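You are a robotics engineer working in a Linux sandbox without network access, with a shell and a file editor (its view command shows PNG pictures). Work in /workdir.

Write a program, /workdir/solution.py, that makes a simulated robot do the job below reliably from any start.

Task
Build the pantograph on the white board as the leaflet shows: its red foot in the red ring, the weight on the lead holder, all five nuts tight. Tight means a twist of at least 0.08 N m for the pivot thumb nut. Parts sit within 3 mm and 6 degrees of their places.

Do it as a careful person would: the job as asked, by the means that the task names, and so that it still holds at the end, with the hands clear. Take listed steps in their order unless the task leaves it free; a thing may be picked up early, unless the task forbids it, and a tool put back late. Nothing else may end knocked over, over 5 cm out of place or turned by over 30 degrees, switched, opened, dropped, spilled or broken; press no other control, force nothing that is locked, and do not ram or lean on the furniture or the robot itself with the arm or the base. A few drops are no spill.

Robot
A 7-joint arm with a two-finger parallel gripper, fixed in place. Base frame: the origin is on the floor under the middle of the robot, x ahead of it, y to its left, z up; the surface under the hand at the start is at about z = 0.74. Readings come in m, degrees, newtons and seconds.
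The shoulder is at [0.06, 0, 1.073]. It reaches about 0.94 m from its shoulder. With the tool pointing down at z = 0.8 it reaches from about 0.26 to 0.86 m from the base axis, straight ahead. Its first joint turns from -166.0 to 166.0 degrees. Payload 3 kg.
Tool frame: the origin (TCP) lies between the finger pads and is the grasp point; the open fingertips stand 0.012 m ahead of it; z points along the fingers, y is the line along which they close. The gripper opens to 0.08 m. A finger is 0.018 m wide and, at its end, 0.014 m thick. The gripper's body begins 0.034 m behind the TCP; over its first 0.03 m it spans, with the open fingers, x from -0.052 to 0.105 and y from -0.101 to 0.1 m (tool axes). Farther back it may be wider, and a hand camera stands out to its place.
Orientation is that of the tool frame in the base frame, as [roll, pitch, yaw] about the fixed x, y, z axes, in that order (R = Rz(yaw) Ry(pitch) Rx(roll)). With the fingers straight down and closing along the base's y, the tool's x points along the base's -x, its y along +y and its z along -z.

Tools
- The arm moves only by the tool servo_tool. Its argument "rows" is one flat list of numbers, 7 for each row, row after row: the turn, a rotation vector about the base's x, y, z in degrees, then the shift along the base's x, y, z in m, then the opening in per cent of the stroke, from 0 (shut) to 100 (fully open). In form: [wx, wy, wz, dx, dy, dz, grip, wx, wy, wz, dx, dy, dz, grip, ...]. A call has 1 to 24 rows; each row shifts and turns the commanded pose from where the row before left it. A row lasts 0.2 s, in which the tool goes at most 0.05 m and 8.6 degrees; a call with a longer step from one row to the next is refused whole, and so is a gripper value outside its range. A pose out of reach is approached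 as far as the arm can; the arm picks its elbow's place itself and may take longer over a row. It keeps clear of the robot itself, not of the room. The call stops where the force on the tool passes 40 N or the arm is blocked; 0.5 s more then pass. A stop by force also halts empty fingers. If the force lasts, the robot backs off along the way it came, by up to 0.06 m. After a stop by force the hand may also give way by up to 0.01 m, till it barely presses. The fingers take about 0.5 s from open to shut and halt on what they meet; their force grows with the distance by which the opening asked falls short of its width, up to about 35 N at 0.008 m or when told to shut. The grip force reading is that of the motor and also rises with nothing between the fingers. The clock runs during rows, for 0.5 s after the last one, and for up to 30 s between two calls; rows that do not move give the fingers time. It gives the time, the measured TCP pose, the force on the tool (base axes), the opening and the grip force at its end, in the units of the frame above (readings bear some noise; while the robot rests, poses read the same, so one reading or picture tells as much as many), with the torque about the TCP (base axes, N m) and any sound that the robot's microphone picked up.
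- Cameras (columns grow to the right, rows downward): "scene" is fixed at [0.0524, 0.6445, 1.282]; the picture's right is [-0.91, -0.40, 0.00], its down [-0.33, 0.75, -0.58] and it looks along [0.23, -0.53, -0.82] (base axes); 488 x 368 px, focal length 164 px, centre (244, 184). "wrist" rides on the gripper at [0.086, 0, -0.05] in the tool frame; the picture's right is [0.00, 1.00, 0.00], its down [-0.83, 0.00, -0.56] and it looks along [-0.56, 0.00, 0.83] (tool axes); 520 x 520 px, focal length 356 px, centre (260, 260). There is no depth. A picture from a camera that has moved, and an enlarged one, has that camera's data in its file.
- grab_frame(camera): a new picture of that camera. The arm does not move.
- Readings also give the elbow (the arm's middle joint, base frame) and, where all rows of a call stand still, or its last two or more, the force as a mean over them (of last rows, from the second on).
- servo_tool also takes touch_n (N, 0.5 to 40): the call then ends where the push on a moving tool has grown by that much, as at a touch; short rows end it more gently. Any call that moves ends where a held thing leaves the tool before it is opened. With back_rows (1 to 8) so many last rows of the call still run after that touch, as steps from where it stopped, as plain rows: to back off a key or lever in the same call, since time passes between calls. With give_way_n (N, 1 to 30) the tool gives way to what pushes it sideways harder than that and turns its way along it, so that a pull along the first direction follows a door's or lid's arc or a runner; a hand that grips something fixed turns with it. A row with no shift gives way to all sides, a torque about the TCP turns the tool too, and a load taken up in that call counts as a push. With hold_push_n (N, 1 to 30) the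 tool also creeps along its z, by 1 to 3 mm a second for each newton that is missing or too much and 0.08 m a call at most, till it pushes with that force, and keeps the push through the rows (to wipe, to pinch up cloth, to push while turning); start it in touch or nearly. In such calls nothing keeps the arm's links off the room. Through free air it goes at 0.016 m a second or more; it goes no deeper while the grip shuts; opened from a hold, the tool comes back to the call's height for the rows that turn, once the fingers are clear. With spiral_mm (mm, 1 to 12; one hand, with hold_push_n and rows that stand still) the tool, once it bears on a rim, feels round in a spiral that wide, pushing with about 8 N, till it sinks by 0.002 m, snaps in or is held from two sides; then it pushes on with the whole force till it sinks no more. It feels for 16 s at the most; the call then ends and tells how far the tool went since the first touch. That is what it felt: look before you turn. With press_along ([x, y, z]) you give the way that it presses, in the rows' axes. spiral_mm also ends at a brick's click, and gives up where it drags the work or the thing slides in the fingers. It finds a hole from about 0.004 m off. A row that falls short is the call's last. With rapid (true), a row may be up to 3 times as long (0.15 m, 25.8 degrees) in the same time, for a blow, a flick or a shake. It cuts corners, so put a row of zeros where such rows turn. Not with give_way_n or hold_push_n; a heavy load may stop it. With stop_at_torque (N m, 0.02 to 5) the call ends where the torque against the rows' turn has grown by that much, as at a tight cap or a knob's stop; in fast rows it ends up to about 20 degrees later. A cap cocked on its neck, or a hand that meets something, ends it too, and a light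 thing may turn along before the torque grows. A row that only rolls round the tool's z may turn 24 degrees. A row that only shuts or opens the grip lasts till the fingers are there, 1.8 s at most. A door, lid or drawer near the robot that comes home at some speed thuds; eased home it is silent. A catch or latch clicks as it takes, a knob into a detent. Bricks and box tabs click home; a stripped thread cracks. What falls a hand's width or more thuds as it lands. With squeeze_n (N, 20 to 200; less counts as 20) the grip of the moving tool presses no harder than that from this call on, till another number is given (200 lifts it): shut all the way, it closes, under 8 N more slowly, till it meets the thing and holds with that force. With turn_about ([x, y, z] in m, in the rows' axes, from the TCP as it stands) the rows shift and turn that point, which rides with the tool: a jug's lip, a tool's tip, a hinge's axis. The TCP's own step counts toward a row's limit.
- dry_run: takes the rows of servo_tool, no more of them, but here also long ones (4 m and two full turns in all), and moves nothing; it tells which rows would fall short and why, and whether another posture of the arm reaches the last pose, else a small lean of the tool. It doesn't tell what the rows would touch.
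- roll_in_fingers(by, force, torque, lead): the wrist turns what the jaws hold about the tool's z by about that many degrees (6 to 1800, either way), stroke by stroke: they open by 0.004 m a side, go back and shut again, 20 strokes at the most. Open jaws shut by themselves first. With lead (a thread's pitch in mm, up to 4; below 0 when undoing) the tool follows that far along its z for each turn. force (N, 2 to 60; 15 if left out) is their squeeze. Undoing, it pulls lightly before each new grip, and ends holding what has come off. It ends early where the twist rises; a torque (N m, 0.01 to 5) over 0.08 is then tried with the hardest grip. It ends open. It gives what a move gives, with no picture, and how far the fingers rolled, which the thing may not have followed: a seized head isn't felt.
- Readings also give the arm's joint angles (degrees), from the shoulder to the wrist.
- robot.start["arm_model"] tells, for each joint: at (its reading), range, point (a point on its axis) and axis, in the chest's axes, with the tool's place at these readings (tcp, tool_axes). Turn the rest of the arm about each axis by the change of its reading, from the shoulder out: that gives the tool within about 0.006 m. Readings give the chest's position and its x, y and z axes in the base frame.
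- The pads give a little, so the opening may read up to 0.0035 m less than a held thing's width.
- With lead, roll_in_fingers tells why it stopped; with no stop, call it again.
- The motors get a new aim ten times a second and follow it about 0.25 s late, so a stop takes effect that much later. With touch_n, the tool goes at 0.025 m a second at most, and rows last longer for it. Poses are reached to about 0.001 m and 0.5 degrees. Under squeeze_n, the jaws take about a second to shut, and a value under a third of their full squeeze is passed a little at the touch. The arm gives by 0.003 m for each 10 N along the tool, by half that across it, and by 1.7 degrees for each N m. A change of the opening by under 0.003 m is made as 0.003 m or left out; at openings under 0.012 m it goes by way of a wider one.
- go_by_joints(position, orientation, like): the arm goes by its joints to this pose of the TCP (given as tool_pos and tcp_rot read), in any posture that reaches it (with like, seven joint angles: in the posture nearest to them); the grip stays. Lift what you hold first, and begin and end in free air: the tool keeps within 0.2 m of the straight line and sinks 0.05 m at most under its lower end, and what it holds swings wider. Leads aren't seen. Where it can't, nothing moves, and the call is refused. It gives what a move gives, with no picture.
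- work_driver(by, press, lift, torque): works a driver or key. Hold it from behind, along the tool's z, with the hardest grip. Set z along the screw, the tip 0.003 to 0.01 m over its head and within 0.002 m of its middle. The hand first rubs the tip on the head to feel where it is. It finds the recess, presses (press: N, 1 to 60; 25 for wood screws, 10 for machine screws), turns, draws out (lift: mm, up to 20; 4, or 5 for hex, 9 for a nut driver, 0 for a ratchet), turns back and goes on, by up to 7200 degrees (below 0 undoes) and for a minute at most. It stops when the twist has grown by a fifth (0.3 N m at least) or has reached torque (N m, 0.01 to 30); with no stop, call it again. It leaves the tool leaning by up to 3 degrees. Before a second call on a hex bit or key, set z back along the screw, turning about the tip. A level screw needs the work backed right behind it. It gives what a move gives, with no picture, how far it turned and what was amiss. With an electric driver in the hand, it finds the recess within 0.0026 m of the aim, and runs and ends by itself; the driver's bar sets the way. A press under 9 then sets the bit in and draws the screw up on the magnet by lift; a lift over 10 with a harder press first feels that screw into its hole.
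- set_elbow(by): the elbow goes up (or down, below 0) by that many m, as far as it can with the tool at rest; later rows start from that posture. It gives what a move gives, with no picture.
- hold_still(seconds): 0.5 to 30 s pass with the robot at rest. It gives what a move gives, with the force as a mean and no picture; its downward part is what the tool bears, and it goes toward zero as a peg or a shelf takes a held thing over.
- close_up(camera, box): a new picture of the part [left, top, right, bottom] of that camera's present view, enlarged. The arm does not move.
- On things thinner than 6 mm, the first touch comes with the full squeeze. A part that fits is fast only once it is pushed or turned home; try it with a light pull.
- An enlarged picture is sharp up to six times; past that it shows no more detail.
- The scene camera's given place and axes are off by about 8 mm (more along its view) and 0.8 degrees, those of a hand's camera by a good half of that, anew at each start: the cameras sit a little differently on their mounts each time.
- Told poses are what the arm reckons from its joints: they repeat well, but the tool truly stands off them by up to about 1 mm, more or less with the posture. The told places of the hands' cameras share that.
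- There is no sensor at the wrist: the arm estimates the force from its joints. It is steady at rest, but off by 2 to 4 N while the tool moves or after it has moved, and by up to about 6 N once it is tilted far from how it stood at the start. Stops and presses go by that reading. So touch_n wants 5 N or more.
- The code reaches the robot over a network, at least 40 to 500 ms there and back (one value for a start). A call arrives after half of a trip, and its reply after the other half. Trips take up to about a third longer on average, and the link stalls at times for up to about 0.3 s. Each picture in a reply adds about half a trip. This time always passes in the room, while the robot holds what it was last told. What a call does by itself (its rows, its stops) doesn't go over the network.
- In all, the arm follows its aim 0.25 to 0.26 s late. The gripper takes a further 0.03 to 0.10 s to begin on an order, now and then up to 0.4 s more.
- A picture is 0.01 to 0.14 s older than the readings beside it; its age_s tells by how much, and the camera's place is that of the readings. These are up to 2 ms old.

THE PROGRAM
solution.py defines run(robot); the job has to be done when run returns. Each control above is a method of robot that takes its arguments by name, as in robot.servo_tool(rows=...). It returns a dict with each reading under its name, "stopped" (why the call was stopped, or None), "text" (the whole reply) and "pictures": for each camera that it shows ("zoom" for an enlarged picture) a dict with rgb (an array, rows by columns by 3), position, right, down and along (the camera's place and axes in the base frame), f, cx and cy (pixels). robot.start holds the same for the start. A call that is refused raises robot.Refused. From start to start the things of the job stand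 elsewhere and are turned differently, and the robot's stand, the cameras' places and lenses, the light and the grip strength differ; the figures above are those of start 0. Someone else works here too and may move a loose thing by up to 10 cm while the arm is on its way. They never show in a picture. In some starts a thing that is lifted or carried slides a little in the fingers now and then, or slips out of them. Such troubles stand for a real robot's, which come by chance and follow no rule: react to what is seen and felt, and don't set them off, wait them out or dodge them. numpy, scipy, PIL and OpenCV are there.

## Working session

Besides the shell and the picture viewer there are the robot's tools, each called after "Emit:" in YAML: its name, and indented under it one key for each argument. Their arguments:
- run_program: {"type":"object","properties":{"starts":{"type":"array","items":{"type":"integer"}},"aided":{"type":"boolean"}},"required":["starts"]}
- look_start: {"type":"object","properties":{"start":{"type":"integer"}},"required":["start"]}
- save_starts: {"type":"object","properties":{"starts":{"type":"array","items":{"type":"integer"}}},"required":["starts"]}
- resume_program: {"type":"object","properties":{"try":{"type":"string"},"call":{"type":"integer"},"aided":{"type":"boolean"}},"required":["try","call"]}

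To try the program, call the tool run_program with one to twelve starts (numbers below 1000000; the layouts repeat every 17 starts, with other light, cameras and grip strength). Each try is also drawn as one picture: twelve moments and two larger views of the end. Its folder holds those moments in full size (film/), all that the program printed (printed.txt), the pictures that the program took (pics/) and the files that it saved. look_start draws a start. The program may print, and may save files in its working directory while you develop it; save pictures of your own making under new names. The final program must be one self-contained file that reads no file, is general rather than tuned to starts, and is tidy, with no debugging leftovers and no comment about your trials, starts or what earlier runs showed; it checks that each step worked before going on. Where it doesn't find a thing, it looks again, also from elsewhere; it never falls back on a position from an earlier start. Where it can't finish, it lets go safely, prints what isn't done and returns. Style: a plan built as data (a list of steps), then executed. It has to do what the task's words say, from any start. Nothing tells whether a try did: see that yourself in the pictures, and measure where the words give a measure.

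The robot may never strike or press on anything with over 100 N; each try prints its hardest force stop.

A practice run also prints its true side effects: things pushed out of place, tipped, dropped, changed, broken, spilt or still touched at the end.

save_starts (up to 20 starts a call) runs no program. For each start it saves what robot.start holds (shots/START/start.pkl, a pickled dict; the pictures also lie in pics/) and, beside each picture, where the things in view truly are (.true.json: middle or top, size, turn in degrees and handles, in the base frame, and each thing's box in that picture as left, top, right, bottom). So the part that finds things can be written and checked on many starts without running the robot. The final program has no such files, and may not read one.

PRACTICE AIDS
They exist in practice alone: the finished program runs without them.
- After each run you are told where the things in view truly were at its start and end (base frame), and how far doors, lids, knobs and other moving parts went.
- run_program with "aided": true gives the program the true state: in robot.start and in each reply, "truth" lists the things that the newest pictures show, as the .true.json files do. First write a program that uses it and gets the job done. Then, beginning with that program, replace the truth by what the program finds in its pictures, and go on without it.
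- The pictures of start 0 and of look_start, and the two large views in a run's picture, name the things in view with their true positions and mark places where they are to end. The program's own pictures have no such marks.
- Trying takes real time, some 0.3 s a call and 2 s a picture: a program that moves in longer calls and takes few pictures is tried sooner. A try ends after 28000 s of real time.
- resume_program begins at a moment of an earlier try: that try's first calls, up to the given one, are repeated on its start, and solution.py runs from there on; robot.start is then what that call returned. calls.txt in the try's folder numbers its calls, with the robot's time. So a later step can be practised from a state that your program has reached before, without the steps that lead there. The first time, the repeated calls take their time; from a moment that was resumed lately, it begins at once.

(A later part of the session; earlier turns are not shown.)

```bash
cd /workdir && wc -l dev/src/*.py solution.py && ls runs | tail -20
```

```text
   122 dev/src/a_head.py
   222 dev/src/b_arm.py
   177 dev/src/c_board.py
   165 dev/src/d_shapes.py
   167 dev/src/e_fit.py
   109 dev/src/f_spot.py
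   195 dev/src/g_bench.py
   120 dev/src/h_plan.py
   342 dev/src/i_work.py
    69 dev/src/j_run.py
  1754 solution.py
  3442 total
010_start37
010_start38
010_start39
010_start40
010_start41
010_start42
011_start43
011_start44
011_start45
011_start46
011_start47
011_start48
011_start49
011_start50
012_start34
013_start34
014_start34
015_start34
016_start34
017_start34
```

```bash
cd /workdir && cat dev/src/a_head.py dev/src/b_arm.py dev/src/c_board.py
```

```text
"""Builds the pantograph kit on its drawing board, in the order of the leaflet.

Lengths are in mm and angles in degrees. Poses are 4 x 4 matrices in the kit frame: its origin is the
middle of the white board's top, x runs from the post to the lead and y towards the leaflet.
"""
from dataclasses import dataclass
from functools import lru_cache

import cv2
import numpy as np
from scipy.optimize import least_squares
from scipy.spatial.transform import Rotation

# ---------------------------------------------------------------------------------------------
# The kit
# ---------------------------------------------------------------------------------------------

TRAY_Z, TABLE_Z = -10.0, -19.0
BOARD_HALF, TRAY_HALF = (195.0, 131.0), (430.0, 165.0)
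TABLE_IN_BASE = 740.0
PITCH = 120.0
POST, RING, LEAD = np.array([-155.0, -75.0]), np.array([0.0, -75.0]), np.array([155.0, -75.0])
APEX = RING + [0.0, np.sqrt((2 * PITCH) ** 2 - 155.0 ** 2)]
LEFT, RIGHT = (POST + APEX) / 2, (APEX + LEAD) / 2
OUTLINE_HALF = 14.0
UP = np.array([0.0, 0.0, 1.0])


class Trouble(Exception):
    """A step did not work out."""


class Disturbed(Trouble):
    """What was built before is no longer as it should be."""


# ---------------------------------------------------------------------------------------------
# Geometry
# ---------------------------------------------------------------------------------------------

def unit(v):
    v = np.asarray(v, float)
    return v / (np.linalg.norm(v, axis=-1, keepdims=True) + 1e-12)


def turn(vector):
    return Rotation.from_rotvec(np.asarray(vector, float), degrees=True).as_matrix()


def turn_of(matrix):
    return Rotation.from_matrix(matrix).as_rotvec(degrees=True)


def pose(position=(0, 0, 0), rotation=None):
    out = np.eye(4)
    out[:3, 3] = position
    if rotation is not None:
        out[:3, :3] = rotation
    return out


def flat_pose(xy, z, yaw=0.0):
    return pose([xy[0], xy[1], z], turn([0, 0, yaw]))


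def inverse(frame):
    return pose(-frame[:3, :3].T @ frame[:3, 3], frame[:3, :3].T)


def apply(frame, points):
    return np.asarray(points, float) @ frame[:3, :3].T + frame[:3, 3]


def shifted(frame, offset):
    return pose(frame[:3, 3] + offset, frame[:3, :3])


def raised(frame, height):
    return shifted(frame, height * UP)


def nudged(frame, change):
    """The frame shifted, and turned about its own origin."""
    return pose(frame[:3, 3] + change[:3, 3], change[:3, :3] @ frame[:3, :3])


def gap(start, end):
    return end[:3, 3] - start[:3, 3], turn_of(end[:3, :3] @ start[:3, :3].T)


def bearing(v):
    return float(np.degrees(np.arctan2(v[1], v[0])))


def towards(angle):
    return np.array([np.cos(np.radians(angle)), np.sin(np.radians(angle)), 0.0])


def wrap(angle, low=-180.0):
    return (angle - low) % 360.0 + low


def angle_between(a, b):
    return float(np.degrees(np.arccos(np.clip(unit(a) @ unit(b), -1, 1))))


def hand_rotation(heading, lean=0.0):
    """Fingers down, camera looking towards heading; a positive lean lifts the camera's side."""
    return turn([0, 0, heading]) @ turn([0, lean, 0]) @ np.diag([-1.0, 1.0, -1.0])


def heading_of(frame):
    return bearing(frame[:3, 1]) - 90.0


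def floor_at(points):
    """Height of the board, the tray or the table under these points."""
    x, y = np.abs(np.asarray(points)[..., 0]), np.abs(np.asarray(points)[..., 1])
    on_tray = np.where((x <= TRAY_HALF[0]) & (y <= TRAY_HALF[1]), TRAY_Z, TABLE_Z)
    return np.where((x <= BOARD_HALF[0]) & (y <= BOARD_HALF[1]), 0.0, on_tray)


# ---------------------------------------------------------------------------------------------
# The arm and its camera
# ---------------------------------------------------------------------------------------------

def camera_pose(picture):
    axes = np.array([picture["right"], picture["down"], picture["along"]]).T
    return pose(1000 * np.array(picture["position"]), Rotation.from_matrix(axes).as_matrix())


def tool_pose(reply):
    rotation = Rotation.from_euler("xyz", reply["tcp_rot"], degrees=True).as_matrix()
    return pose(1000 * np.array(reply["tool_pos"]), rotation)


class View:
    """A picture, with the poses of the camera and the tool that took it."""

    def __init__(self, picture, camera, tool):
        self.rgb = np.asarray(picture["rgb"])
        self.log = np.log(self.rgb.astype(np.float32) + 12.0)
        self.focal = picture["f"]
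        self.centre = np.array([picture["cx"], picture["cy"]]) - 0.5
        self.told = camera_pose(picture)
        self.camera, self.tool = camera, tool
        self.opening = 80.0
        self.blockers, self.fields, self.smoothed = [], {}, {}

    def smooth(self, blur):
        blur = round(float(blur) * 2) / 2
        if blur not in self.smoothed:
            self.smoothed[blur] = cv2.GaussianBlur(colour_boost(self.log), (0, 0), blur)
        return self.smoothed[blur]

    @property
    def eye(self):
        return self.camera[:3, 3]

    def project(self, points):
        local = (np.asarray(points, float) - self.eye) @ self.camera[:3, :3]
        return local[..., :2] / np.maximum(local[..., 2:], 1.0) * self.focal + self.centre

    def inside(self, pixels, margin=2):
        size = np.array(self.rgb.shape[1::-1])
        return ((pixels >= margin) & (pixels <= size - 1 - margin)).all(-1)

    def behind_fingers(self, points):
        """Whether a finger lies on the line of sight to each point."""
        back = inverse(self.tool)
        eye, rays = apply(back, self.eye), apply(back, points)
        rays = rays - eye + 1e-9
        half, hidden = self.opening / 2, False
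        for side in (-1, 1):
            for inner, outer, wide, top, tip in FINGER_BOXES:
                a = (np.array([-wide - 1, side * (half + inner - 0.5), top]) - eye) / rays
                b = (np.array([wide + 1, side * (half + outer + 2), tip + 1]) - eye) / rays
                enter, leave = np.minimum(a, b).max(-1), np.maximum(a, b).min(-1)
                hidden = hidden | ((enter < leave) & (enter < 1))
        return hidden

    def sees(self, points, margin=2):
        points = np.asarray(points, float)
        shown = np.array(self.inside(self.project(points), margin))
        shown[shown] = ~self.behind_fingers(points[shown])
        return shown


def sample(image, pixels):
    grid = np.asarray(pixels, np.float32)
    flat = grid.reshape(grid.shape[0], -1, 2)
    values = cv2.remap(image, flat[..., 0], flat[..., 1], cv2.INTER_LINEAR, borderMode=cv2.BORDER_REPLICATE)
    return values.reshape(grid.shape[:-1] + image.shape[2:])


# A finger as boxes: inner and outer face from the pad, half width, upper and lower end along the tool's z.
FINGER_BOXES = [(0.0, 14.0, 9.0, -10.0, 12.0), (5.0, 27.0, 11.0, -40.0, -6.0)]
FINGERTIP = 12.0
SHOULDER = np.array([60.0, 0.0, 1073.0])
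HEADING_RANGE = (-100.0, 192.0)
WRIST_RANGE = (270.0, 704.0)


class Arm:
    """Moves the tool in the kit frame and takes pictures with the hand camera."""

    def __init__(self, robot):
        self.robot = robot
        self.reply = robot.start
        self.measured = tool_pose(robot.start)
        self.bias = np.eye(4)
        self.commanded = self.measured.copy()
        self.opening = 1000 * robot.start["gripper_width"]
        picture = robot.start["pictures"]["wrist"]
        self.mount = inverse(self.measured) @ camera_pose(picture)
        self.lens = picture
        self.correction = np.eye(4)
        self.kit = pose([0, 0, TABLE_IN_BASE - TABLE_Z])

    @property
    def tool(self):
        return inverse(self.kit) @ self.measured

    @property
    def aim(self):
        return inverse(self.kit) @ self.commanded

    @property
    def width(self):
        return 1000 * self.reply["gripper_width"]

    @property
    def camera_in_tool(self):
        return self.mount @ self.correction

    def outward(self, point):
        """The heading that points from the shoulder to this point."""
        return bearing(np.asarray(point)[:2] - apply(inverse(self.kit), SHOULDER)[:2])

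    def wrist_turn(self, tool):
        return wrap(heading_of(tool) - self.outward(tool[:3, 3] - 210 * tool[:3, 2]), -135.0)

    def reaches(self, tool):
        along = tool[:3, 2]
        flange = tool[:3, 3] - 210 * along - apply(inverse(self.kit), SHOULDER)
        wrist = np.linalg.norm(flange - 88 * unit(flange - (flange @ along) * along))
        return (WRIST_RANGE[0] < wrist < WRIST_RANGE[1]
                and HEADING_RANGE[0] < self.wrist_turn(tool) < HEADING_RANGE[1])

    def call(self, control, **arguments):
        self.reply = getattr(self.robot, control)(**arguments)
        self.measured = nudged(tool_pose(self.reply), self.bias)
        trace(control, arguments, self.reply)  #DBG
        return self.reply

    def between(self, start, end, step, step_turn=8.0):
        """Poses from start to end, turning the way that the wrist's range allows."""
        first = self.outward(start[:3, 3] - 210 * start[:3, 2])
        sweep = (wrap(self.outward(end[:3, 3] - 210 * end[:3, 2]) - first)
                 + self.wrist_turn(end) - self.wrist_turn(start))
        rest = turn_of(turn([0, 0, -sweep]) @ end[:3, :3] @ start[:3, :3].T)
        shift = end[:3, 3] - start[:3, 3]
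        count = int(max(1, np.ceil(np.linalg.norm(shift) / step),
                        np.ceil((abs(sweep) + np.linalg.norm(rest)) / step_turn)))
        return [pose(start[:3, 3] + s * shift, turn([0, 0, s * sweep]) @ turn(s * rest) @ start[:3, :3])
                for s in np.arange(1, count + 1) / count]

    def follow(self, poses, **options):
        """Runs through the poses, a row each. Returns why the robot stopped, or None."""
        for first in range(0, len(poses), 24):
            rows = []
            for target in poses[first:first + 24]:
                target = self.kit @ target
                shift, twist = gap(self.commanded, target)
                rows += [*twist, *shift / 1000, min(100.0, self.opening / 0.8)]
                self.commanded = target
            stopped = self.call("servo_tool", rows=[float(v) for v in rows], **options)["stopped"]
            if stopped:
                self.commanded = self.measured.copy()
                return stopped
        self.settle(0.3)
        return None

    def settle(self, share):
        """Draws the reckoned command towards the measured pose, which scatters about the true command."""
        shift, twist = gap(self.commanded, self.measured)
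        if np.linalg.norm(shift) > 4 or np.linalg.norm(twist) > 2:
            share = 1.0
        self.commanded = nudged(self.commanded, pose(share * shift, turn(share * twist)))

    def move(self, *targets, step=40.0, **options):
        poses, start = [], self.aim
        for target in targets:
            poses += self.between(start, target, step)
            start = target
        return self.follow(poses, **options)

    def grip(self, opening, **options):
        self.opening = opening
        self.follow([self.aim], **options)

    def roll(self, by, torque, lead):
        """Rolls what is between the fingers about their axis. Returns why that stopped early, or None."""
        stopped = self.call("roll_in_fingers", by=by, force=15, torque=torque, lead=lead)["stopped"]
        self.commanded, self.opening = self.measured.copy(), self.width
        return stopped

    def view_of(self, picture):
        """The picture as a view. Its camera data tell the tool's pose best, so the readings are tied to them."""
        tool = camera_pose(picture) @ inverse(self.mount)
        shift, twist = gap(self.measured, tool)
        change = pose(shift, turn(twist))
        self.bias, self.commanded, self.measured = nudged(self.bias, change), nudged(self.commanded, change), tool
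        told = inverse(self.kit) @ camera_pose(picture)
        view = View(picture, told @ self.correction, told @ inverse(self.mount))
        view.opening = self.width
        return view

    def photo(self, points=None, border=0.0):
        """A picture of the whole view, or one enlarged on these points and a border round them."""
        if points is not None:
            whole = View(self.lens, self.tool @ self.camera_in_tool, self.tool)
            points = np.atleast_2d(points)
            pixels = whole.project(points)
            grow = border * whole.focal / ((points - whole.eye) @ whole.camera[:3, 2]).clip(30)[:, None]
            size = whole.rgb.shape[0]
            low, high = (pixels - 1.2 * grow).min(0).clip(0, size), (pixels + 1.2 * grow).max(0).clip(0, size)
            side = int(max(size / 6 + 1, (high - low).max()))
            if side < 0.9 * size:
                left, top = (int(v) for v in ((low + high - side) / 2).clip(0, size - side))
                reply = self.robot.close_up(camera="wrist", box=[left, top, left + side, top + side])
                return self.view_of(reply["pictures"]["zoom"])
        return self.view_of(self.robot.grab_frame(camera="wrist")["pictures"]["wrist"])

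    def looking(self, point, distance, heading, lean, slant=None):
        """The tool pose whose camera sees the point, slant off the vertical or else in mid-picture."""
        rotation = hand_rotation(heading, lean)
        camera = self.camera_in_tool
        ray = rotation @ camera[:3, 2]
        if slant is not None:
            ray = np.sin(np.radians(slant)) * towards(heading) - np.cos(np.radians(slant)) * UP
        return pose(np.asarray(point) - distance * ray - rotation @ camera[:3, 3], rotation)


# ---------------------------------------------------------------------------------------------
# Finding the board and calibrating the camera on its printed outline
# ---------------------------------------------------------------------------------------------

# Where the camera looks, its heading from straight out, and the hand's lean.
CALIBRATION_VIEWS = [((0, 0), 0, 25), ((110, 0), -85, 20), ((110, 0), 0, 0), ((-110, 0), 0, -10),
                     ((-90, 0), 90, 10), ((0, 0), 175, 25), ((70, 0), 175, 0)]


def outline_samples():
    """Points on the long printed lines, clear of crossings, post and drawing, and their directions."""
    lines = []
    for a, b in ((POST, APEX), (APEX, LEAD), (RING, RIGHT), (RING, LEFT)):
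        along = unit(b - a)
        for side in (-1, 1):
            lines.append((a + side * OUTLINE_HALF * np.array([-along[1], along[0]]), along, np.linalg.norm(b - a)))
    points, directions = [], []
    for start, along, length in lines:
        for s in np.arange(0, length, 4.0):
            p = start + s * along
            crossing = any(abs(along @ d) < 0.9 and abs(d[0] * (p - o)[1] - d[1] * (p - o)[0]) < 6
                           for o, d, _ in lines)
            joint = min(np.linalg.norm(p - j) for j in (LEFT, RIGHT, APEX)) < 25
            if not (crossing or joint or np.linalg.norm(p - POST) < 35 or np.linalg.norm(p - RING) < 55):
                points.append([*p, 0.0])
                directions.append([*along, 0.0])
    return np.array(points), np.array(directions)


def plane_grid(centre, half, z, step):
    xs = np.arange(centre[0] - half[0], centre[0] + half[0], step)
    ys = np.arange(centre[1] - half[1], centre[1] + half[1], step)
    x, y = np.meshgrid(xs, ys)
    return np.stack([x, y, np.broadcast_to(z, x.shape)], -1)


def match_outline(view):
    """The share of the outline that shows at its best place in this view, and that place."""
    red = cv2.GaussianBlur(view.log[..., 0], (0, 0), 0.6)
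    ridge = cv2.morphologyEx(red, cv2.MORPH_BLACKHAT, np.ones((7, 7), np.uint8))
    paper = cv2.dilate(cv2.GaussianBlur(view.log, (0, 0), 1.5), np.ones((5, 5), np.uint8))
    white = paper[..., 2].copy() - paper[..., 0] > -0.45
    lines = np.clip((ridge - 0.06) / 0.06, 0, 1) * white
    step, reach = 2.0, 110
    axis = view.camera[:3, 2]
    middle = view.eye - axis * view.eye[2] / axis[2]
    grid = plane_grid(middle, (500, 500), 0.0, step)
    flat = sample(cv2.dilate(lines.astype(np.float32), np.ones((2, 2), np.uint8)), view.project(grid))
    flat = cv2.dilate(flat * view.sees(grid), np.ones((3, 3), np.uint8))
    flat = cv2.GaussianBlur(flat, (0, 0), 1.0)
    points, directions = outline_samples()
    across = np.cross(UP, directions)
    best = (0.0, None)
    for yaw in range(0, 360, 2):
        kernel = np.zeros((2 * reach + 1, 2 * reach + 1), np.float32)
        for offset, weight in ((0, 1.0), (-12, -0.5), (12, -0.5)):
            cells = np.round((points + offset * across) @ turn([0, 0, yaw]).T / step).astype(int) + reach
            np.add.at(kernel, (cells[:, 1], cells[:, 0]), weight / len(points))
        score = cv2.filter2D(flat, -1, kernel, borderType=cv2.BORDER_CONSTANT)
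        cell = np.unravel_index(score.argmax(), score.shape)
        if score[cell] > best[0]:
            best = (float(score[cell]), flat_pose(grid[cell], 0.0, yaw))
    return best


def image_normals(view, points, directions):
    pixels = view.project(points)
    along = unit(view.project(points + 0.1 * directions) - pixels)
    return pixels, along, np.stack([-along[:, 1], along[:, 0]], -1)


def peak_offsets(profiles, index):
    """Parabolic refinement of one peak in each row."""
    rows, index = np.arange(len(index)), index.clip(1, profiles.shape[1] - 2)
    before, at, after = (profiles[rows, index + k] for k in (-1, 0, 1))
    return index + np.clip(0.5 * (before - after) / np.minimum(before - 2 * at + after, -1e-9), -1, 1)


def find_lines(view, points, directions, reach):
    """For each point of the outline: whether a thin dark line is near it, where, and its normal."""
    pixels, along, normals = image_normals(view, points, directions)
    offsets = np.arange(-reach - 4, reach + 4.01, 0.25)
    across = pixels[:, None] + offsets[None, :, None] * normals[:, None]
    red = np.ascontiguousarray(view.log[..., 0])
    profiles = cv2.GaussianBlur(sum(sample(red, across + k * along[:, None]) for k in (-1, 0, 1)) / 3, (0, 1), 2.5)
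    before, at, after = profiles[:, :-32], profiles[:, 16:-16], profiles[:, 32:]
    depth = (before + after) / 2 - at
    index = depth.argmax(1)
    found = (np.minimum(before, after) - at)[np.arange(len(index)), index] > 0.05
    offset = offsets[16] + 0.25 * peak_offsets(depth, index)
    return found & view.sees(points, 8), pixels + offset[:, None] * normals, normals


def calibrate(arm, views, reaches, height_doubt=0.01):
    """Fits the board's pose and the camera's mounting error to the views. Returns the median miss."""
    points, directions = outline_samples()
    first_kit, first_correction = arm.kit, arm.correction
    prior = np.array([30, 30, height_doubt, 10] + ([8] * 3 + [1] * 3 if len(views) > 2 else [0.01] * 6))

    def place(x):
        arm.kit = first_kit @ flat_pose(x[:2], x[2], x[3])
        arm.correction = first_correction @ pose(x[4:7], turn(x[7:]))
        for view in views:
            view.camera = inverse(arm.kit) @ view.told @ arm.correction
            view.tool = inverse(arm.kit) @ view.told @ inverse(arm.mount)

    def misses(x, seen):
        place(x)
        return np.concatenate([((view.project(points[ok]) - pixels[ok]) * normals[ok]).sum(1)
                               for view, (ok, pixels, normals) in zip(views, seen)] + [x / prior])

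    x = np.zeros(10)
    for reach in reaches:
        place(x)
        seen = [find_lines(view, points, directions, reach) for view in views]
        fit = least_squares(misses, x, args=(seen,), loss="soft_l1", f_scale=0.4)
        x = fit.x
    place(x)
    if len(fit.fun) < 0.5 * len(points) * len(views):
        return np.inf
    return float(np.median(np.abs(fit.fun)))


def find_board(arm):
    """Looks round over the table till the printed outline shows, then calibrates on it."""
    first = arm.outward(arm.tool[:3, 3])
    arm.grip(80.0)
    for swing in (None, 0, 30, -30, 60, -60, 90, -90):
        if swing is not None:
            heading = float(np.clip(first + swing, -100, 100))
            place = SHOULDER * [1, 1, 0] + 420 * towards(heading) + 370 * UP
            here = arm.aim
            arm.move(pose([*here[:2, 3], max(here[2, 3], 340)], here[:3, :3]), pose(place, hand_rotation(heading, 12)))
        view = arm.photo()
        score, place = match_outline(view)
        print("outline", swing, round(score, 2), file=_log)  #DBG
        if score > 0.45:
            unknown = arm.kit
            arm.kit = arm.kit @ place
            if calibrate(arm, [view], (8, 5, 3)) < 1.5:
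                break
            arm.kit = unknown
    else:
        raise Trouble("the drawing board was not found")
    outward = arm.outward([0, 0])
    for distance in (230, 270):
        views, mounts = [], []
        for target, heading, lean in CALIBRATION_VIEWS:
            arm.move(arm.looking([*target, 0], distance + 2 * lean, outward + heading, lean))
            views.append(arm.photo())
            mounts.append(inverse(tool_pose(arm.reply)) @ views[-1].told)
            if len(views) == 1:
                calibrate(arm, views, (10, 5, 3))
        mounts = np.array(mounts)
        arm.mount = pose(mounts[:, :3, 3].mean(0), Rotation.from_matrix(mounts[:, :3, :3]).mean().as_matrix())
        if calibrate(arm, views, (16, 8, 4), 3.0) < 0.6:
            break
    else:
        raise Trouble("the camera could not be calibrated on the board")
    print("calibrated", arm.kit[:3, 3].round(2), round(bearing(arm.kit[:3, 0]), 2), arm.camera_in_tool[:3, 3].round(2), turn_of(arm.correction[:3, :3]).round(2), file=_log)  #DBG
    arm.opening = 30.0
    for spot in ((0, 15), (-120, 60)):
        level = pose([*spot, FINGERTIP], hand_rotation(outward))
        arm.move(raised(level, 60), raised(level, 25))
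        arm.photo()
        arm.move(raised(level, 7), step=5)
        touched = arm.move(raised(level, -7), step=0.7, touch_n=6)
        height = arm.tool[2, 3] - FINGERTIP
        arm.move(raised(level, 60))
        if touched and abs(height) < 6:
            arm.kit = raised(arm.kit, height)
            miss = calibrate(arm, views, (8, 4, 3))
            print("touched", round(miss, 3), arm.kit[:3, 3].round(2), round(bearing(arm.kit[:3, 0]), 2), arm.camera_in_tool[:3, 3].round(2), turn_of(arm.correction[:3, :3]).round(2), file=_log)  #DBG
            return
    raise Trouble("the board was not felt where it was seen")
```

```bash
cd /workdir && cat dev/src/d_shapes.py dev/src/e_fit.py
```

```text
# ---------------------------------------------------------------------------------------------
# Shapes of the parts
# ---------------------------------------------------------------------------------------------

@dataclass(frozen=True, eq=False)
class Shape:
    """A part in its own frame: z is up from its underside, x runs along a bar from its first hole or stud."""
    name: str
    middle: tuple
    slabs: tuple = ()    # x from, x to, half width, z from, z to
    drums: tuple = ()    # x, radius, z from, z to
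    circles: tuple = ()  # x, radius, z, weight
    width: float = 0.0   # between the fingers
    colour: str = ""
    marks: tuple = ()    # x, radius, z and colour of rings that tell its ends apart
    top: float = 0.0     # height of its top face over the floor, as it lies in the kit
    grip: float = 0.0    # how far ahead of the TCP its middle is held

    def hides(self, eye, points, skin=0.2):
        """Whether the part's own body lies on the line of sight to each point."""
        rays = points - eye + 1e-9
        hidden = np.zeros(len(points), bool)
        for x0, x1, half, z0, z1 in self.slabs:
            a = (np.array([x0, -half, z0]) + skin - eye) / rays
            b = (np.array([x1, half, z1]) - skin - eye) / rays
            enter, leave = np.minimum(a, b).max(1), np.maximum(a, b).min(1)
            hidden |= (enter < leave) & (enter < 1) & (leave > 0)
        for x, radius, z0, z1 in self.drums:
            start = eye[:2] - [x, 0]
            square = (rays[:, :2] ** 2).sum(1)
            nearest = -(rays[:, :2] @ start) / square
            spread = nearest ** 2 - (start @ start - (radius - skin) ** 2) / square
            half = np.sqrt(spread.clip(0))
            a, b = (z0 + skin - eye[2]) / rays[:, 2], (z1 - skin - eye[2]) / rays[:, 2]
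            enter, leave = np.maximum(nearest - half, np.minimum(a, b)), np.minimum(nearest + half, np.maximum(a, b))
            hidden |= (enter < leave) & (enter < 1) & (leave > 0)
        return hidden

    def edges(self, eye):
        """Points, directions and weights of the edges that show from this eye."""
        pieces = []

        def line(a, b, spacing, outward=None):
            a, b = np.array(a, float), np.array(b, float)
            count = int(np.clip(np.linalg.norm(b - a) / spacing, 2, 60))
            points = a + (np.arange(count)[:, None] + 0.5) / count * (b - a)
            points, weight = points[~self.hides(eye, points)], 1.0
            if outward is not None:
                normal = unit(np.cross(b - a, a - eye))
                normal *= np.sign(normal @ outward)
                if (normal * outward).min() < -1e-9:
                    normal, weight = unit(outward), 0.5
                points = points + ROUNDING * (normal - outward)
            pieces.append(np.c_[points, np.tile([*unit(b - a), weight], (len(points), 1))])

        for x0, x1, half, z0, z1 in self.slabs:
            for z, up in ((z0, -1), (z1, 1)):
                for x, side in ((x0, -1), (x1, 1)):
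                    line((x0, side * half, z), (x1, side * half, z), 4.0, np.array([0, side, up]))
                    line((x, 1 - half, z), (x, half - 1, z), 2.0, np.array([side, 0, up]))
        for x, radius, z0, z1 in self.drums:
            distance = np.hypot(eye[0] - x, eye[1])
            if distance > 0.25 * abs(eye[2] - z1) + radius:
                for side in (-1, 1):
                    foot = [x, 0, 0] + radius * towards(
                        bearing(eye[:2] - [x, 0]) + side * np.degrees(np.arccos(radius / distance)))
                    line(foot + z0 * UP, foot + z1 * UP, 1.5)
        for x, radius, z, weight in self.circles:
            angles = np.linspace(0, 2 * np.pi, int(12 + 3 * radius), endpoint=False)
            c, s, one = np.cos(angles), np.sin(angles), np.ones(len(angles))
            circle = np.c_[x + radius * c, radius * s, z * one, -s, c, 0 * one, weight * one]
            pieces.append(circle[~self.hides(eye, circle[:, :3])])
        edges = np.concatenate(pieces)
        return edges[:, :3], edges[:, 3:6], edges[:, 6]

    def boxes(self):
        return np.array([((x0, -half, z0), (x1, half, z1)) for x0, x1, half, z0, z1 in self.slabs]
                        + [((x - r, -r, z0), (x + r, r, z1)) for x, r, z0, z1 in self.drums], float)

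    @lru_cache(maxsize=None)
    def hull(self, spacing=4.0):
        """Points all over the part's outside."""
        points = []
        for x0, x1, half, z0, z1 in self.slabs:
            points.append(box_points((x0, -half, z0), (x1, half, z1), spacing))
        for x, radius, z0, z1 in self.drums:
            points += [ring(x, share * radius, z) for share in (0.4, 1)
                       for z in np.linspace(z0, z1, int((z1 - z0) / spacing) + 2)]
        return np.concatenate(points)


def ring(x, radius, z):
    return np.array([x, 0, z]) + radius * np.array([towards(angle) for angle in range(0, 360, 20)])


def box_points(low, high, spacing):
    axes = [np.linspace(a, b, int(np.ceil(abs(b - a) / spacing)) + 1) for a, b in zip(low, high)]
    points = np.stack(np.meshgrid(*axes), -1).reshape(-1, 3)
    return points[((points == low) | (points == high)).any(1)]


BAR_THICK, ROUNDING, STUD_TOP = 7.0, 1.2, 23.0


def stud_circles(x, base=BAR_THICK, top=STUD_TOP):
    return (x, 3.0, max(base, top - 8), 0.7), (x, 3.0, top - 1.5, 1.0), (x, 1.9, top, 1.0)


def hole_circles(x, radius, top, weight=1.5):
    return (x, radius, top, weight), (x, radius, 0.0, weight)


LONG_PALE = Shape(
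    "long pale bar", (120, 0, 3.5), width=22.0, grip=2.5, colour="pale", top=15.0, marks=((120, 1.5, 19, "grey"), (240, 1.5, 19, "grey")),
    slabs=((-11, 251, 11, 0, 7),),
    drums=((120, 3, 7, 21.3), (240, 3, 7, 21.3), (120, 9, -8, 0), (240, 9, -8, 0)),
    circles=hole_circles(0, 3.4, 7) + stud_circles(120) + stud_circles(240))
SHORT_PALE = Shape(
    "short pale bar", (60, 0, 3.5), width=22.0, grip=2.5, colour="pale", top=15.0, marks=((0, 8, 7, "red"), (120, 1.5, 19, "grey")),
    slabs=((-11.3, 11.3, 11.3, -0.2, 7.2), (11.3, 131, 11, 0, 7)),
    drums=((0, 3, 7, 21.3), (120, 3, 7, 21.3), (0, 5, -8, 0), (120, 9, -8, 0)),
    circles=stud_circles(0) + stud_circles(120))
LONG_DARK = Shape(
    "long dark bar", (120, 0, 3.5), width=22.0, grip=3.5, colour="dark", top=28.0, marks=((240, 8, 18, "brass"),),
    slabs=((-11, 253, 11, 0, 7),),
    drums=((240, 9.5, -6, 18), (214, 5, -19, 0)),
    circles=hole_circles(0, 3.4, 7) + hole_circles(120, 3.4, 7)
    + ((240, 9.5, 18, 1.0), (240, 6.3, 18, 1.0), (240, 9.5, 7, 1.0)))
SHORT_DARK = Shape(
    "short dark bar", (60, 0, 3.5), width=22.0, grip=3.5, colour="dark", top=19.0,
    slabs=((-11, 131, 11, 0, 7),),
    circles=hole_circles(0, 3.4, 7) + hole_circles(120, 3.4, 7))
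WASHER = Shape(
    "washer", (0, 0, 2), width=19.0, grip=7.5, colour="black", top=12.0, drums=((0, 9.5, 0, 4),),
    circles=((0, 9.5, 0, 1.0), (0, 9.5, 4, 1.0)) + hole_circles(0, 3.3, 4, 0.7))
NUT = Shape(
    "nut", (0, 0, 7), width=24.0, grip=6.5, colour="brass", top=12.0,
    drums=((0, 11.9, 3.7, 11.3), (0, 11.2, 3, 12), (0, 7, 0, 3)),
    circles=((0, 11.3, 12, 1.0), (0, 11.8, 3.5, 1.0), (0, 7, 0, 1.0)) + hole_circles(0, 3.25, 12))
WEIGHT = Shape(
    "weight", (0, 0, 6), width=28.0, grip=7.5, colour="grey", top=12.0, drums=((0, 14, 0, 12),),
    circles=((0, 14, 0, 0.6), (0, 14, 12, 1.0)) + hole_circles(0, 4.35, 12))
HOLDER = Shape(
    "lead holder", (0, 0, 48), width=12.0, grip=6.0, colour="blue", top=48.0,
    drums=((0, 6, 10, 57), (0, 4, 57, 78), (0, 2, 0, 10)),
    circles=((0, 6, 56.5, 1.0), (0, 4, 57.5, 0.5), (0, 4, 73, 1.0), (0, 3.6, 79, 1.0)))

# What the parts go onto. Each stands on the board's plane, and its middle is the point to look at.
POST_SEAT = Shape(
    "post", (0, 0, 12), drums=((0, 12, 0, 2), (0, 9, 2, 8), (0, 3, 8, 18.3)),
    circles=((0, 12, 2, 1.0), (0, 9, 8, 1.0)) + stud_circles(0, 8, 20))
RING_SEAT = Shape(
    "ring", (0, 0, 4), drums=((0, 8.5, 0, 4),), circles=((0, 8.5, 0, 0.7), (0, 8.5, 4, 1.0), (0, 5.6, 4, 1.0)))
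BARE_STUD = Shape("stud", (0, 0, 24), drums=((0, 3, 15, 29.3),), circles=stud_circles(0, 15, 31))
WASHER_STUD = Shape(
    "stud with its washer", (0, 0, 24), drums=((0, 9.5, 15, 19), (0, 3, 19, 29.3)),
    circles=((0, 9.5, 19, 0.4), (0, 9.5, 15, 0.4)) + stud_circles(0, 19, 31))
STUD_TIP = Shape("stud in its hole", (0, 0, 28), drums=((0, 3, 26, 29.3),), circles=stud_circles(0, 26, 31))
POST_TIP = Shape("post in its hole", (0, 0, 17), drums=((0, 3, 15, 18.3),), circles=stud_circles(0, 15, 20))
SLEEVE = Shape(
    "sleeve", (0, 0, 35), drums=((0, 9.5, 26, 37),), circles=((0, 9.5, 37, 1.0), (0, 6.3, 37, 1.0), (0, 9.5, 26, 0.7)))
HOLDER_TOP = Shape(
    "lead holder's top", (0, 0, 70), drums=((0, 6, 48, 57), (0, 4, 57, 78)), circles=HOLDER.circles)


# ---------------------------------------------------------------------------------------------
# Fitting shapes to pictures
# ---------------------------------------------------------------------------------------------

def colour_boost(log):
    """Stresses changes of hue over those of light and shade."""
    grey = log.mean(-1, keepdims=True)
    return ((grey + 2.5 * (log - grey)) / np.sqrt(3)).astype(np.float32)


def edge_field(image, blur, faint=0.07):
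    """The doubled direction of the edge at each pixel; its length nears 1 for any clear edge."""
    smooth = cv2.GaussianBlur(image, (0, 0), blur)
    scale = 2.5 * np.hypot(blur, 1.0) / 8
    gx, gy = scale * cv2.Sobel(smooth, -1, 1, 0), scale * cv2.Sobel(smooth, -1, 0, 1)
    xx, yy, xy = (gx * gx).sum(-1), (gy * gy).sum(-1), (gx * gy).sum(-1)
    return (np.dstack([xx - yy, 2 * xy]) / (xx + yy + faint ** 2)[..., None]).astype(np.float32)


def field_of(view, blur):
    blur = round(float(np.clip(blur, 0.7, 8)) * 2) / 2
    if blur not in view.fields:
        view.fields[blur] = edge_field(colour_boost(view.log), blur)
    return view.fields[blur]


def doubled(normals):
    return np.stack([normals[..., 0] ** 2 - normals[..., 1] ** 2, 2 * normals[..., 0] * normals[..., 1]], -1)


def pixels_per_mm(view, points):
    return view.focal / np.maximum((points - view.eye) @ view.camera[:3, 2], 20.0)


def visible_edges(view, shape, place):
    """The shape's edges that this view shows: points in its own frame, in the kit's, directions and weights."""
    local, directions, weights = shape.edges(apply(inverse(place), view.eye))
    points = apply(place, local)
    shown = view.sees(points, 3)
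    for other, there in view.blockers:
        back = inverse(there)
        shown &= ~other.hides(apply(back, view.eye), apply(back, points), -0.5)
    return local[shown], points[shown], directions[shown] @ place[:3, :3].T, weights[shown]


def edge_scores(view, shape, place, offsets, tolerance):
    """How well the shape's edges lie on the picture's, from -1 to 1, for each shift of the shape."""
    _, points, directions, weights = visible_edges(view, shape, place)
    if len(points) < 8:
        return np.zeros(len(offsets))
    field = field_of(view, 0.5 * tolerance * np.median(pixels_per_mm(view, points)))
    wanted = doubled(image_normals(view, points, directions)[2]) * weights[:, None]
    return np.einsum("ijk,jk->i", sample(field, view.project(points + offsets[:, None])), wanted) / weights.sum()


def nearest_edges(view, points, directions, reach):
    """The clearest edge within reach of each point: where it is, its normal and how much it counts."""
    pixels, along, normals = image_normals(view, points, directions)
    scale = pixels_per_mm(view, points)
    span = np.maximum(reach * scale, 2.0)
    steps = np.linspace(-1, 1, 33)
    smooth = view.smooth(np.clip(np.median(span) / 8, 0.7, 3.0))
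    across = pixels[:, None] + (span[:, None] * steps)[..., None] * normals[:, None]
    half = np.maximum(span / 8, 1.0)[:, None, None] * normals[:, None]
    side = np.maximum(0.25 * scale, 1.0)[:, None, None] * along[:, None]
    change = sum(sample(smooth, across + half + k * side) - sample(smooth, across - half + k * side) for k in (-1, 0, 1))
    strength = np.linalg.norm(change, axis=-1) / 3
    crest = np.zeros(strength.shape, bool)
    crest[:, 1:-1] = (strength[:, 1:-1] >= strength[:, :-2]) & (strength[:, 1:-1] > strength[:, 2:])
    merit = crest * np.sqrt(strength) * np.exp(-0.8 * steps ** 2)
    index = merit.argmax(1)
    contrast = (crest * strength)[np.arange(len(index)), index]
    offset = span * (peak_offsets(strength, index) / 16 - 1)
    return pixels + offset[:, None] * normals, normals, contrast ** 2 / (contrast ** 2 + 0.04 ** 2)


def moved(place, pivot, x):
    """The pose after a shift and a turn about the pivot, both in the shape's own axes."""
    rotation = turn(x[3:])
    return place @ pose(x[:3] + pivot - rotation @ pivot, rotation)


def refine(views, shape, place, doubt, reaches=(1.6, 1.0, 0.6, 0.4), expected=None):
    """Draws the shape onto the nearest edges. Doubt is how far it may shift and turn from the expected pose."""
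    pivot, doubt = np.array(shape.middle, float), np.asarray(doubt, float)
    expected = place if expected is None else expected
    change = inverse(expected) @ place
    x = np.r_[apply(change, pivot) - pivot, turn_of(change[:3, :3])]
    for reach in reaches:
        place, seen = moved(expected, pivot, x), []
        for view in views:
            local, points, directions, weights = visible_edges(view, shape, place)
            if len(points) >= 8:
                pixels, normals, clear = nearest_edges(view, points, directions, reach)
                scale = pixels_per_mm(view, points)
                seen.append((view, local, pixels, normals / scale[:, None], weights * clear / (0.15 ** 2 + scale ** -2)))
        if not seen:
            break

        def misses(y):
            there = moved(expected, pivot, y)
            return np.concatenate([((v.project(apply(there, p)) - q) * n).sum(1) for v, p, q, n, _ in seen])

        weights = np.concatenate([s[4] for s in seen])
        for _ in range(4):
            miss = misses(x)
            slope = np.stack([(misses(x + 0.01 * e) - miss) / 0.01 for e in np.eye(6)], 1)
            trust = weights / (1 + (miss / (0.35 * reach)) ** 2) ** 2
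            x = x - np.linalg.solve(slope.T @ (slope * trust[:, None]) + np.diag(doubt ** -2.0),
                                    slope.T @ (miss * trust) + x / doubt ** 2)
    return moved(expected, pivot, x)


def agreement(views, shape, place, tolerance=0.3):
    """The share of the shape's edges that have a like edge of the pictures right on them."""
    hits = total = 0.0
    for view in views:
        _, points, directions, weights = visible_edges(view, shape, place)
        if len(points) >= 8:
            scale = pixels_per_mm(view, points)
            found, normals, clear = nearest_edges(view, points, directions, 2 * tolerance)
            miss = np.linalg.norm(found - view.project(points), axis=1) / np.maximum(tolerance * scale, 1.0)
            aligned = (sample(field_of(view, 0.2 * np.median(scale)), found[None])[0] * doubled(normals)).sum(1)
            hits += (weights * clear * np.exp(-0.5 * miss ** 4) * (2.5 * aligned).clip(0, 1)).sum()
            total += weights.sum()
    return hits / max(total, 15.0)


def locate(views, shape, guesses, across, along, doubt, step=1.0, tries=3, expected=None):
    """The pose near one of the guesses that fits the views best, and its agreement with them."""
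    outline = apply(guesses[0], shape.hull(20.0))
    views = sorted(views, key=lambda view: -round(view.sees(outline).mean(), 1))
    grid = plane_grid((0, 0), (across + 0.01, across + 0.01), 0.0, step).reshape(-1, 3)
    grid = grid[np.linalg.norm(grid, axis=1) <= across + step]
    depths = np.arange(-along, along + 0.01, step)
    coarse = []
    for guess in guesses:
        ray = unit(apply(guess, shape.middle) - views[0].eye)
        side = unit(np.cross(views[0].camera[:3, 1], ray))
        offsets = grid @ np.array([side, np.cross(ray, side), ray])
        guess = shifted(guess, offsets[edge_scores(views[0], shape, guess, offsets, step).argmax()])
        ray = unit(apply(guess, shape.middle) - views[0].eye)
        offsets = np.concatenate([depths[:, None] * ray + k * step * side for k in (-0.7, 0, 0.7)])
        scores = sum(edge_scores(view, shape, guess, offsets, step) for view in views)
        coarse.append((scores.max(), shifted(guess, offsets[scores.argmax()])))
    coarse.sort(key=lambda entry: -entry[0])
    reaches = [reach for reach in (4.0, 2.5, 1.6, 1.0, 0.6, 0.4) if reach <= 2 * step]
    fits = [refine(views, shape, guess, doubt, reaches, expected) for _, guess in coarse[:tries]]
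    scores = [agreement(views, shape, fit) for fit in fits]
    return fits[int(np.argmax(scores))], max(scores)


def upright(axis):
    """The least turn that takes the z axis to this axis."""
    hinge = np.cross(UP, axis)
    return turn(angle_between(UP, axis) * (unit(hinge) if np.linalg.norm(hinge) > 1e-6 else np.array([1.0, 0, 0])))


def posed(shape, middle, rotation):
    return pose(np.asarray(middle) - rotation @ np.array(shape.middle, float), rotation)


def all_directions(count):
    z = 1 - 2 * np.arange(count) / (count - 1)
    return [np.sqrt(1 - h * h) * towards(137.508 * k) + h * UP for k, h in enumerate(z)]
```

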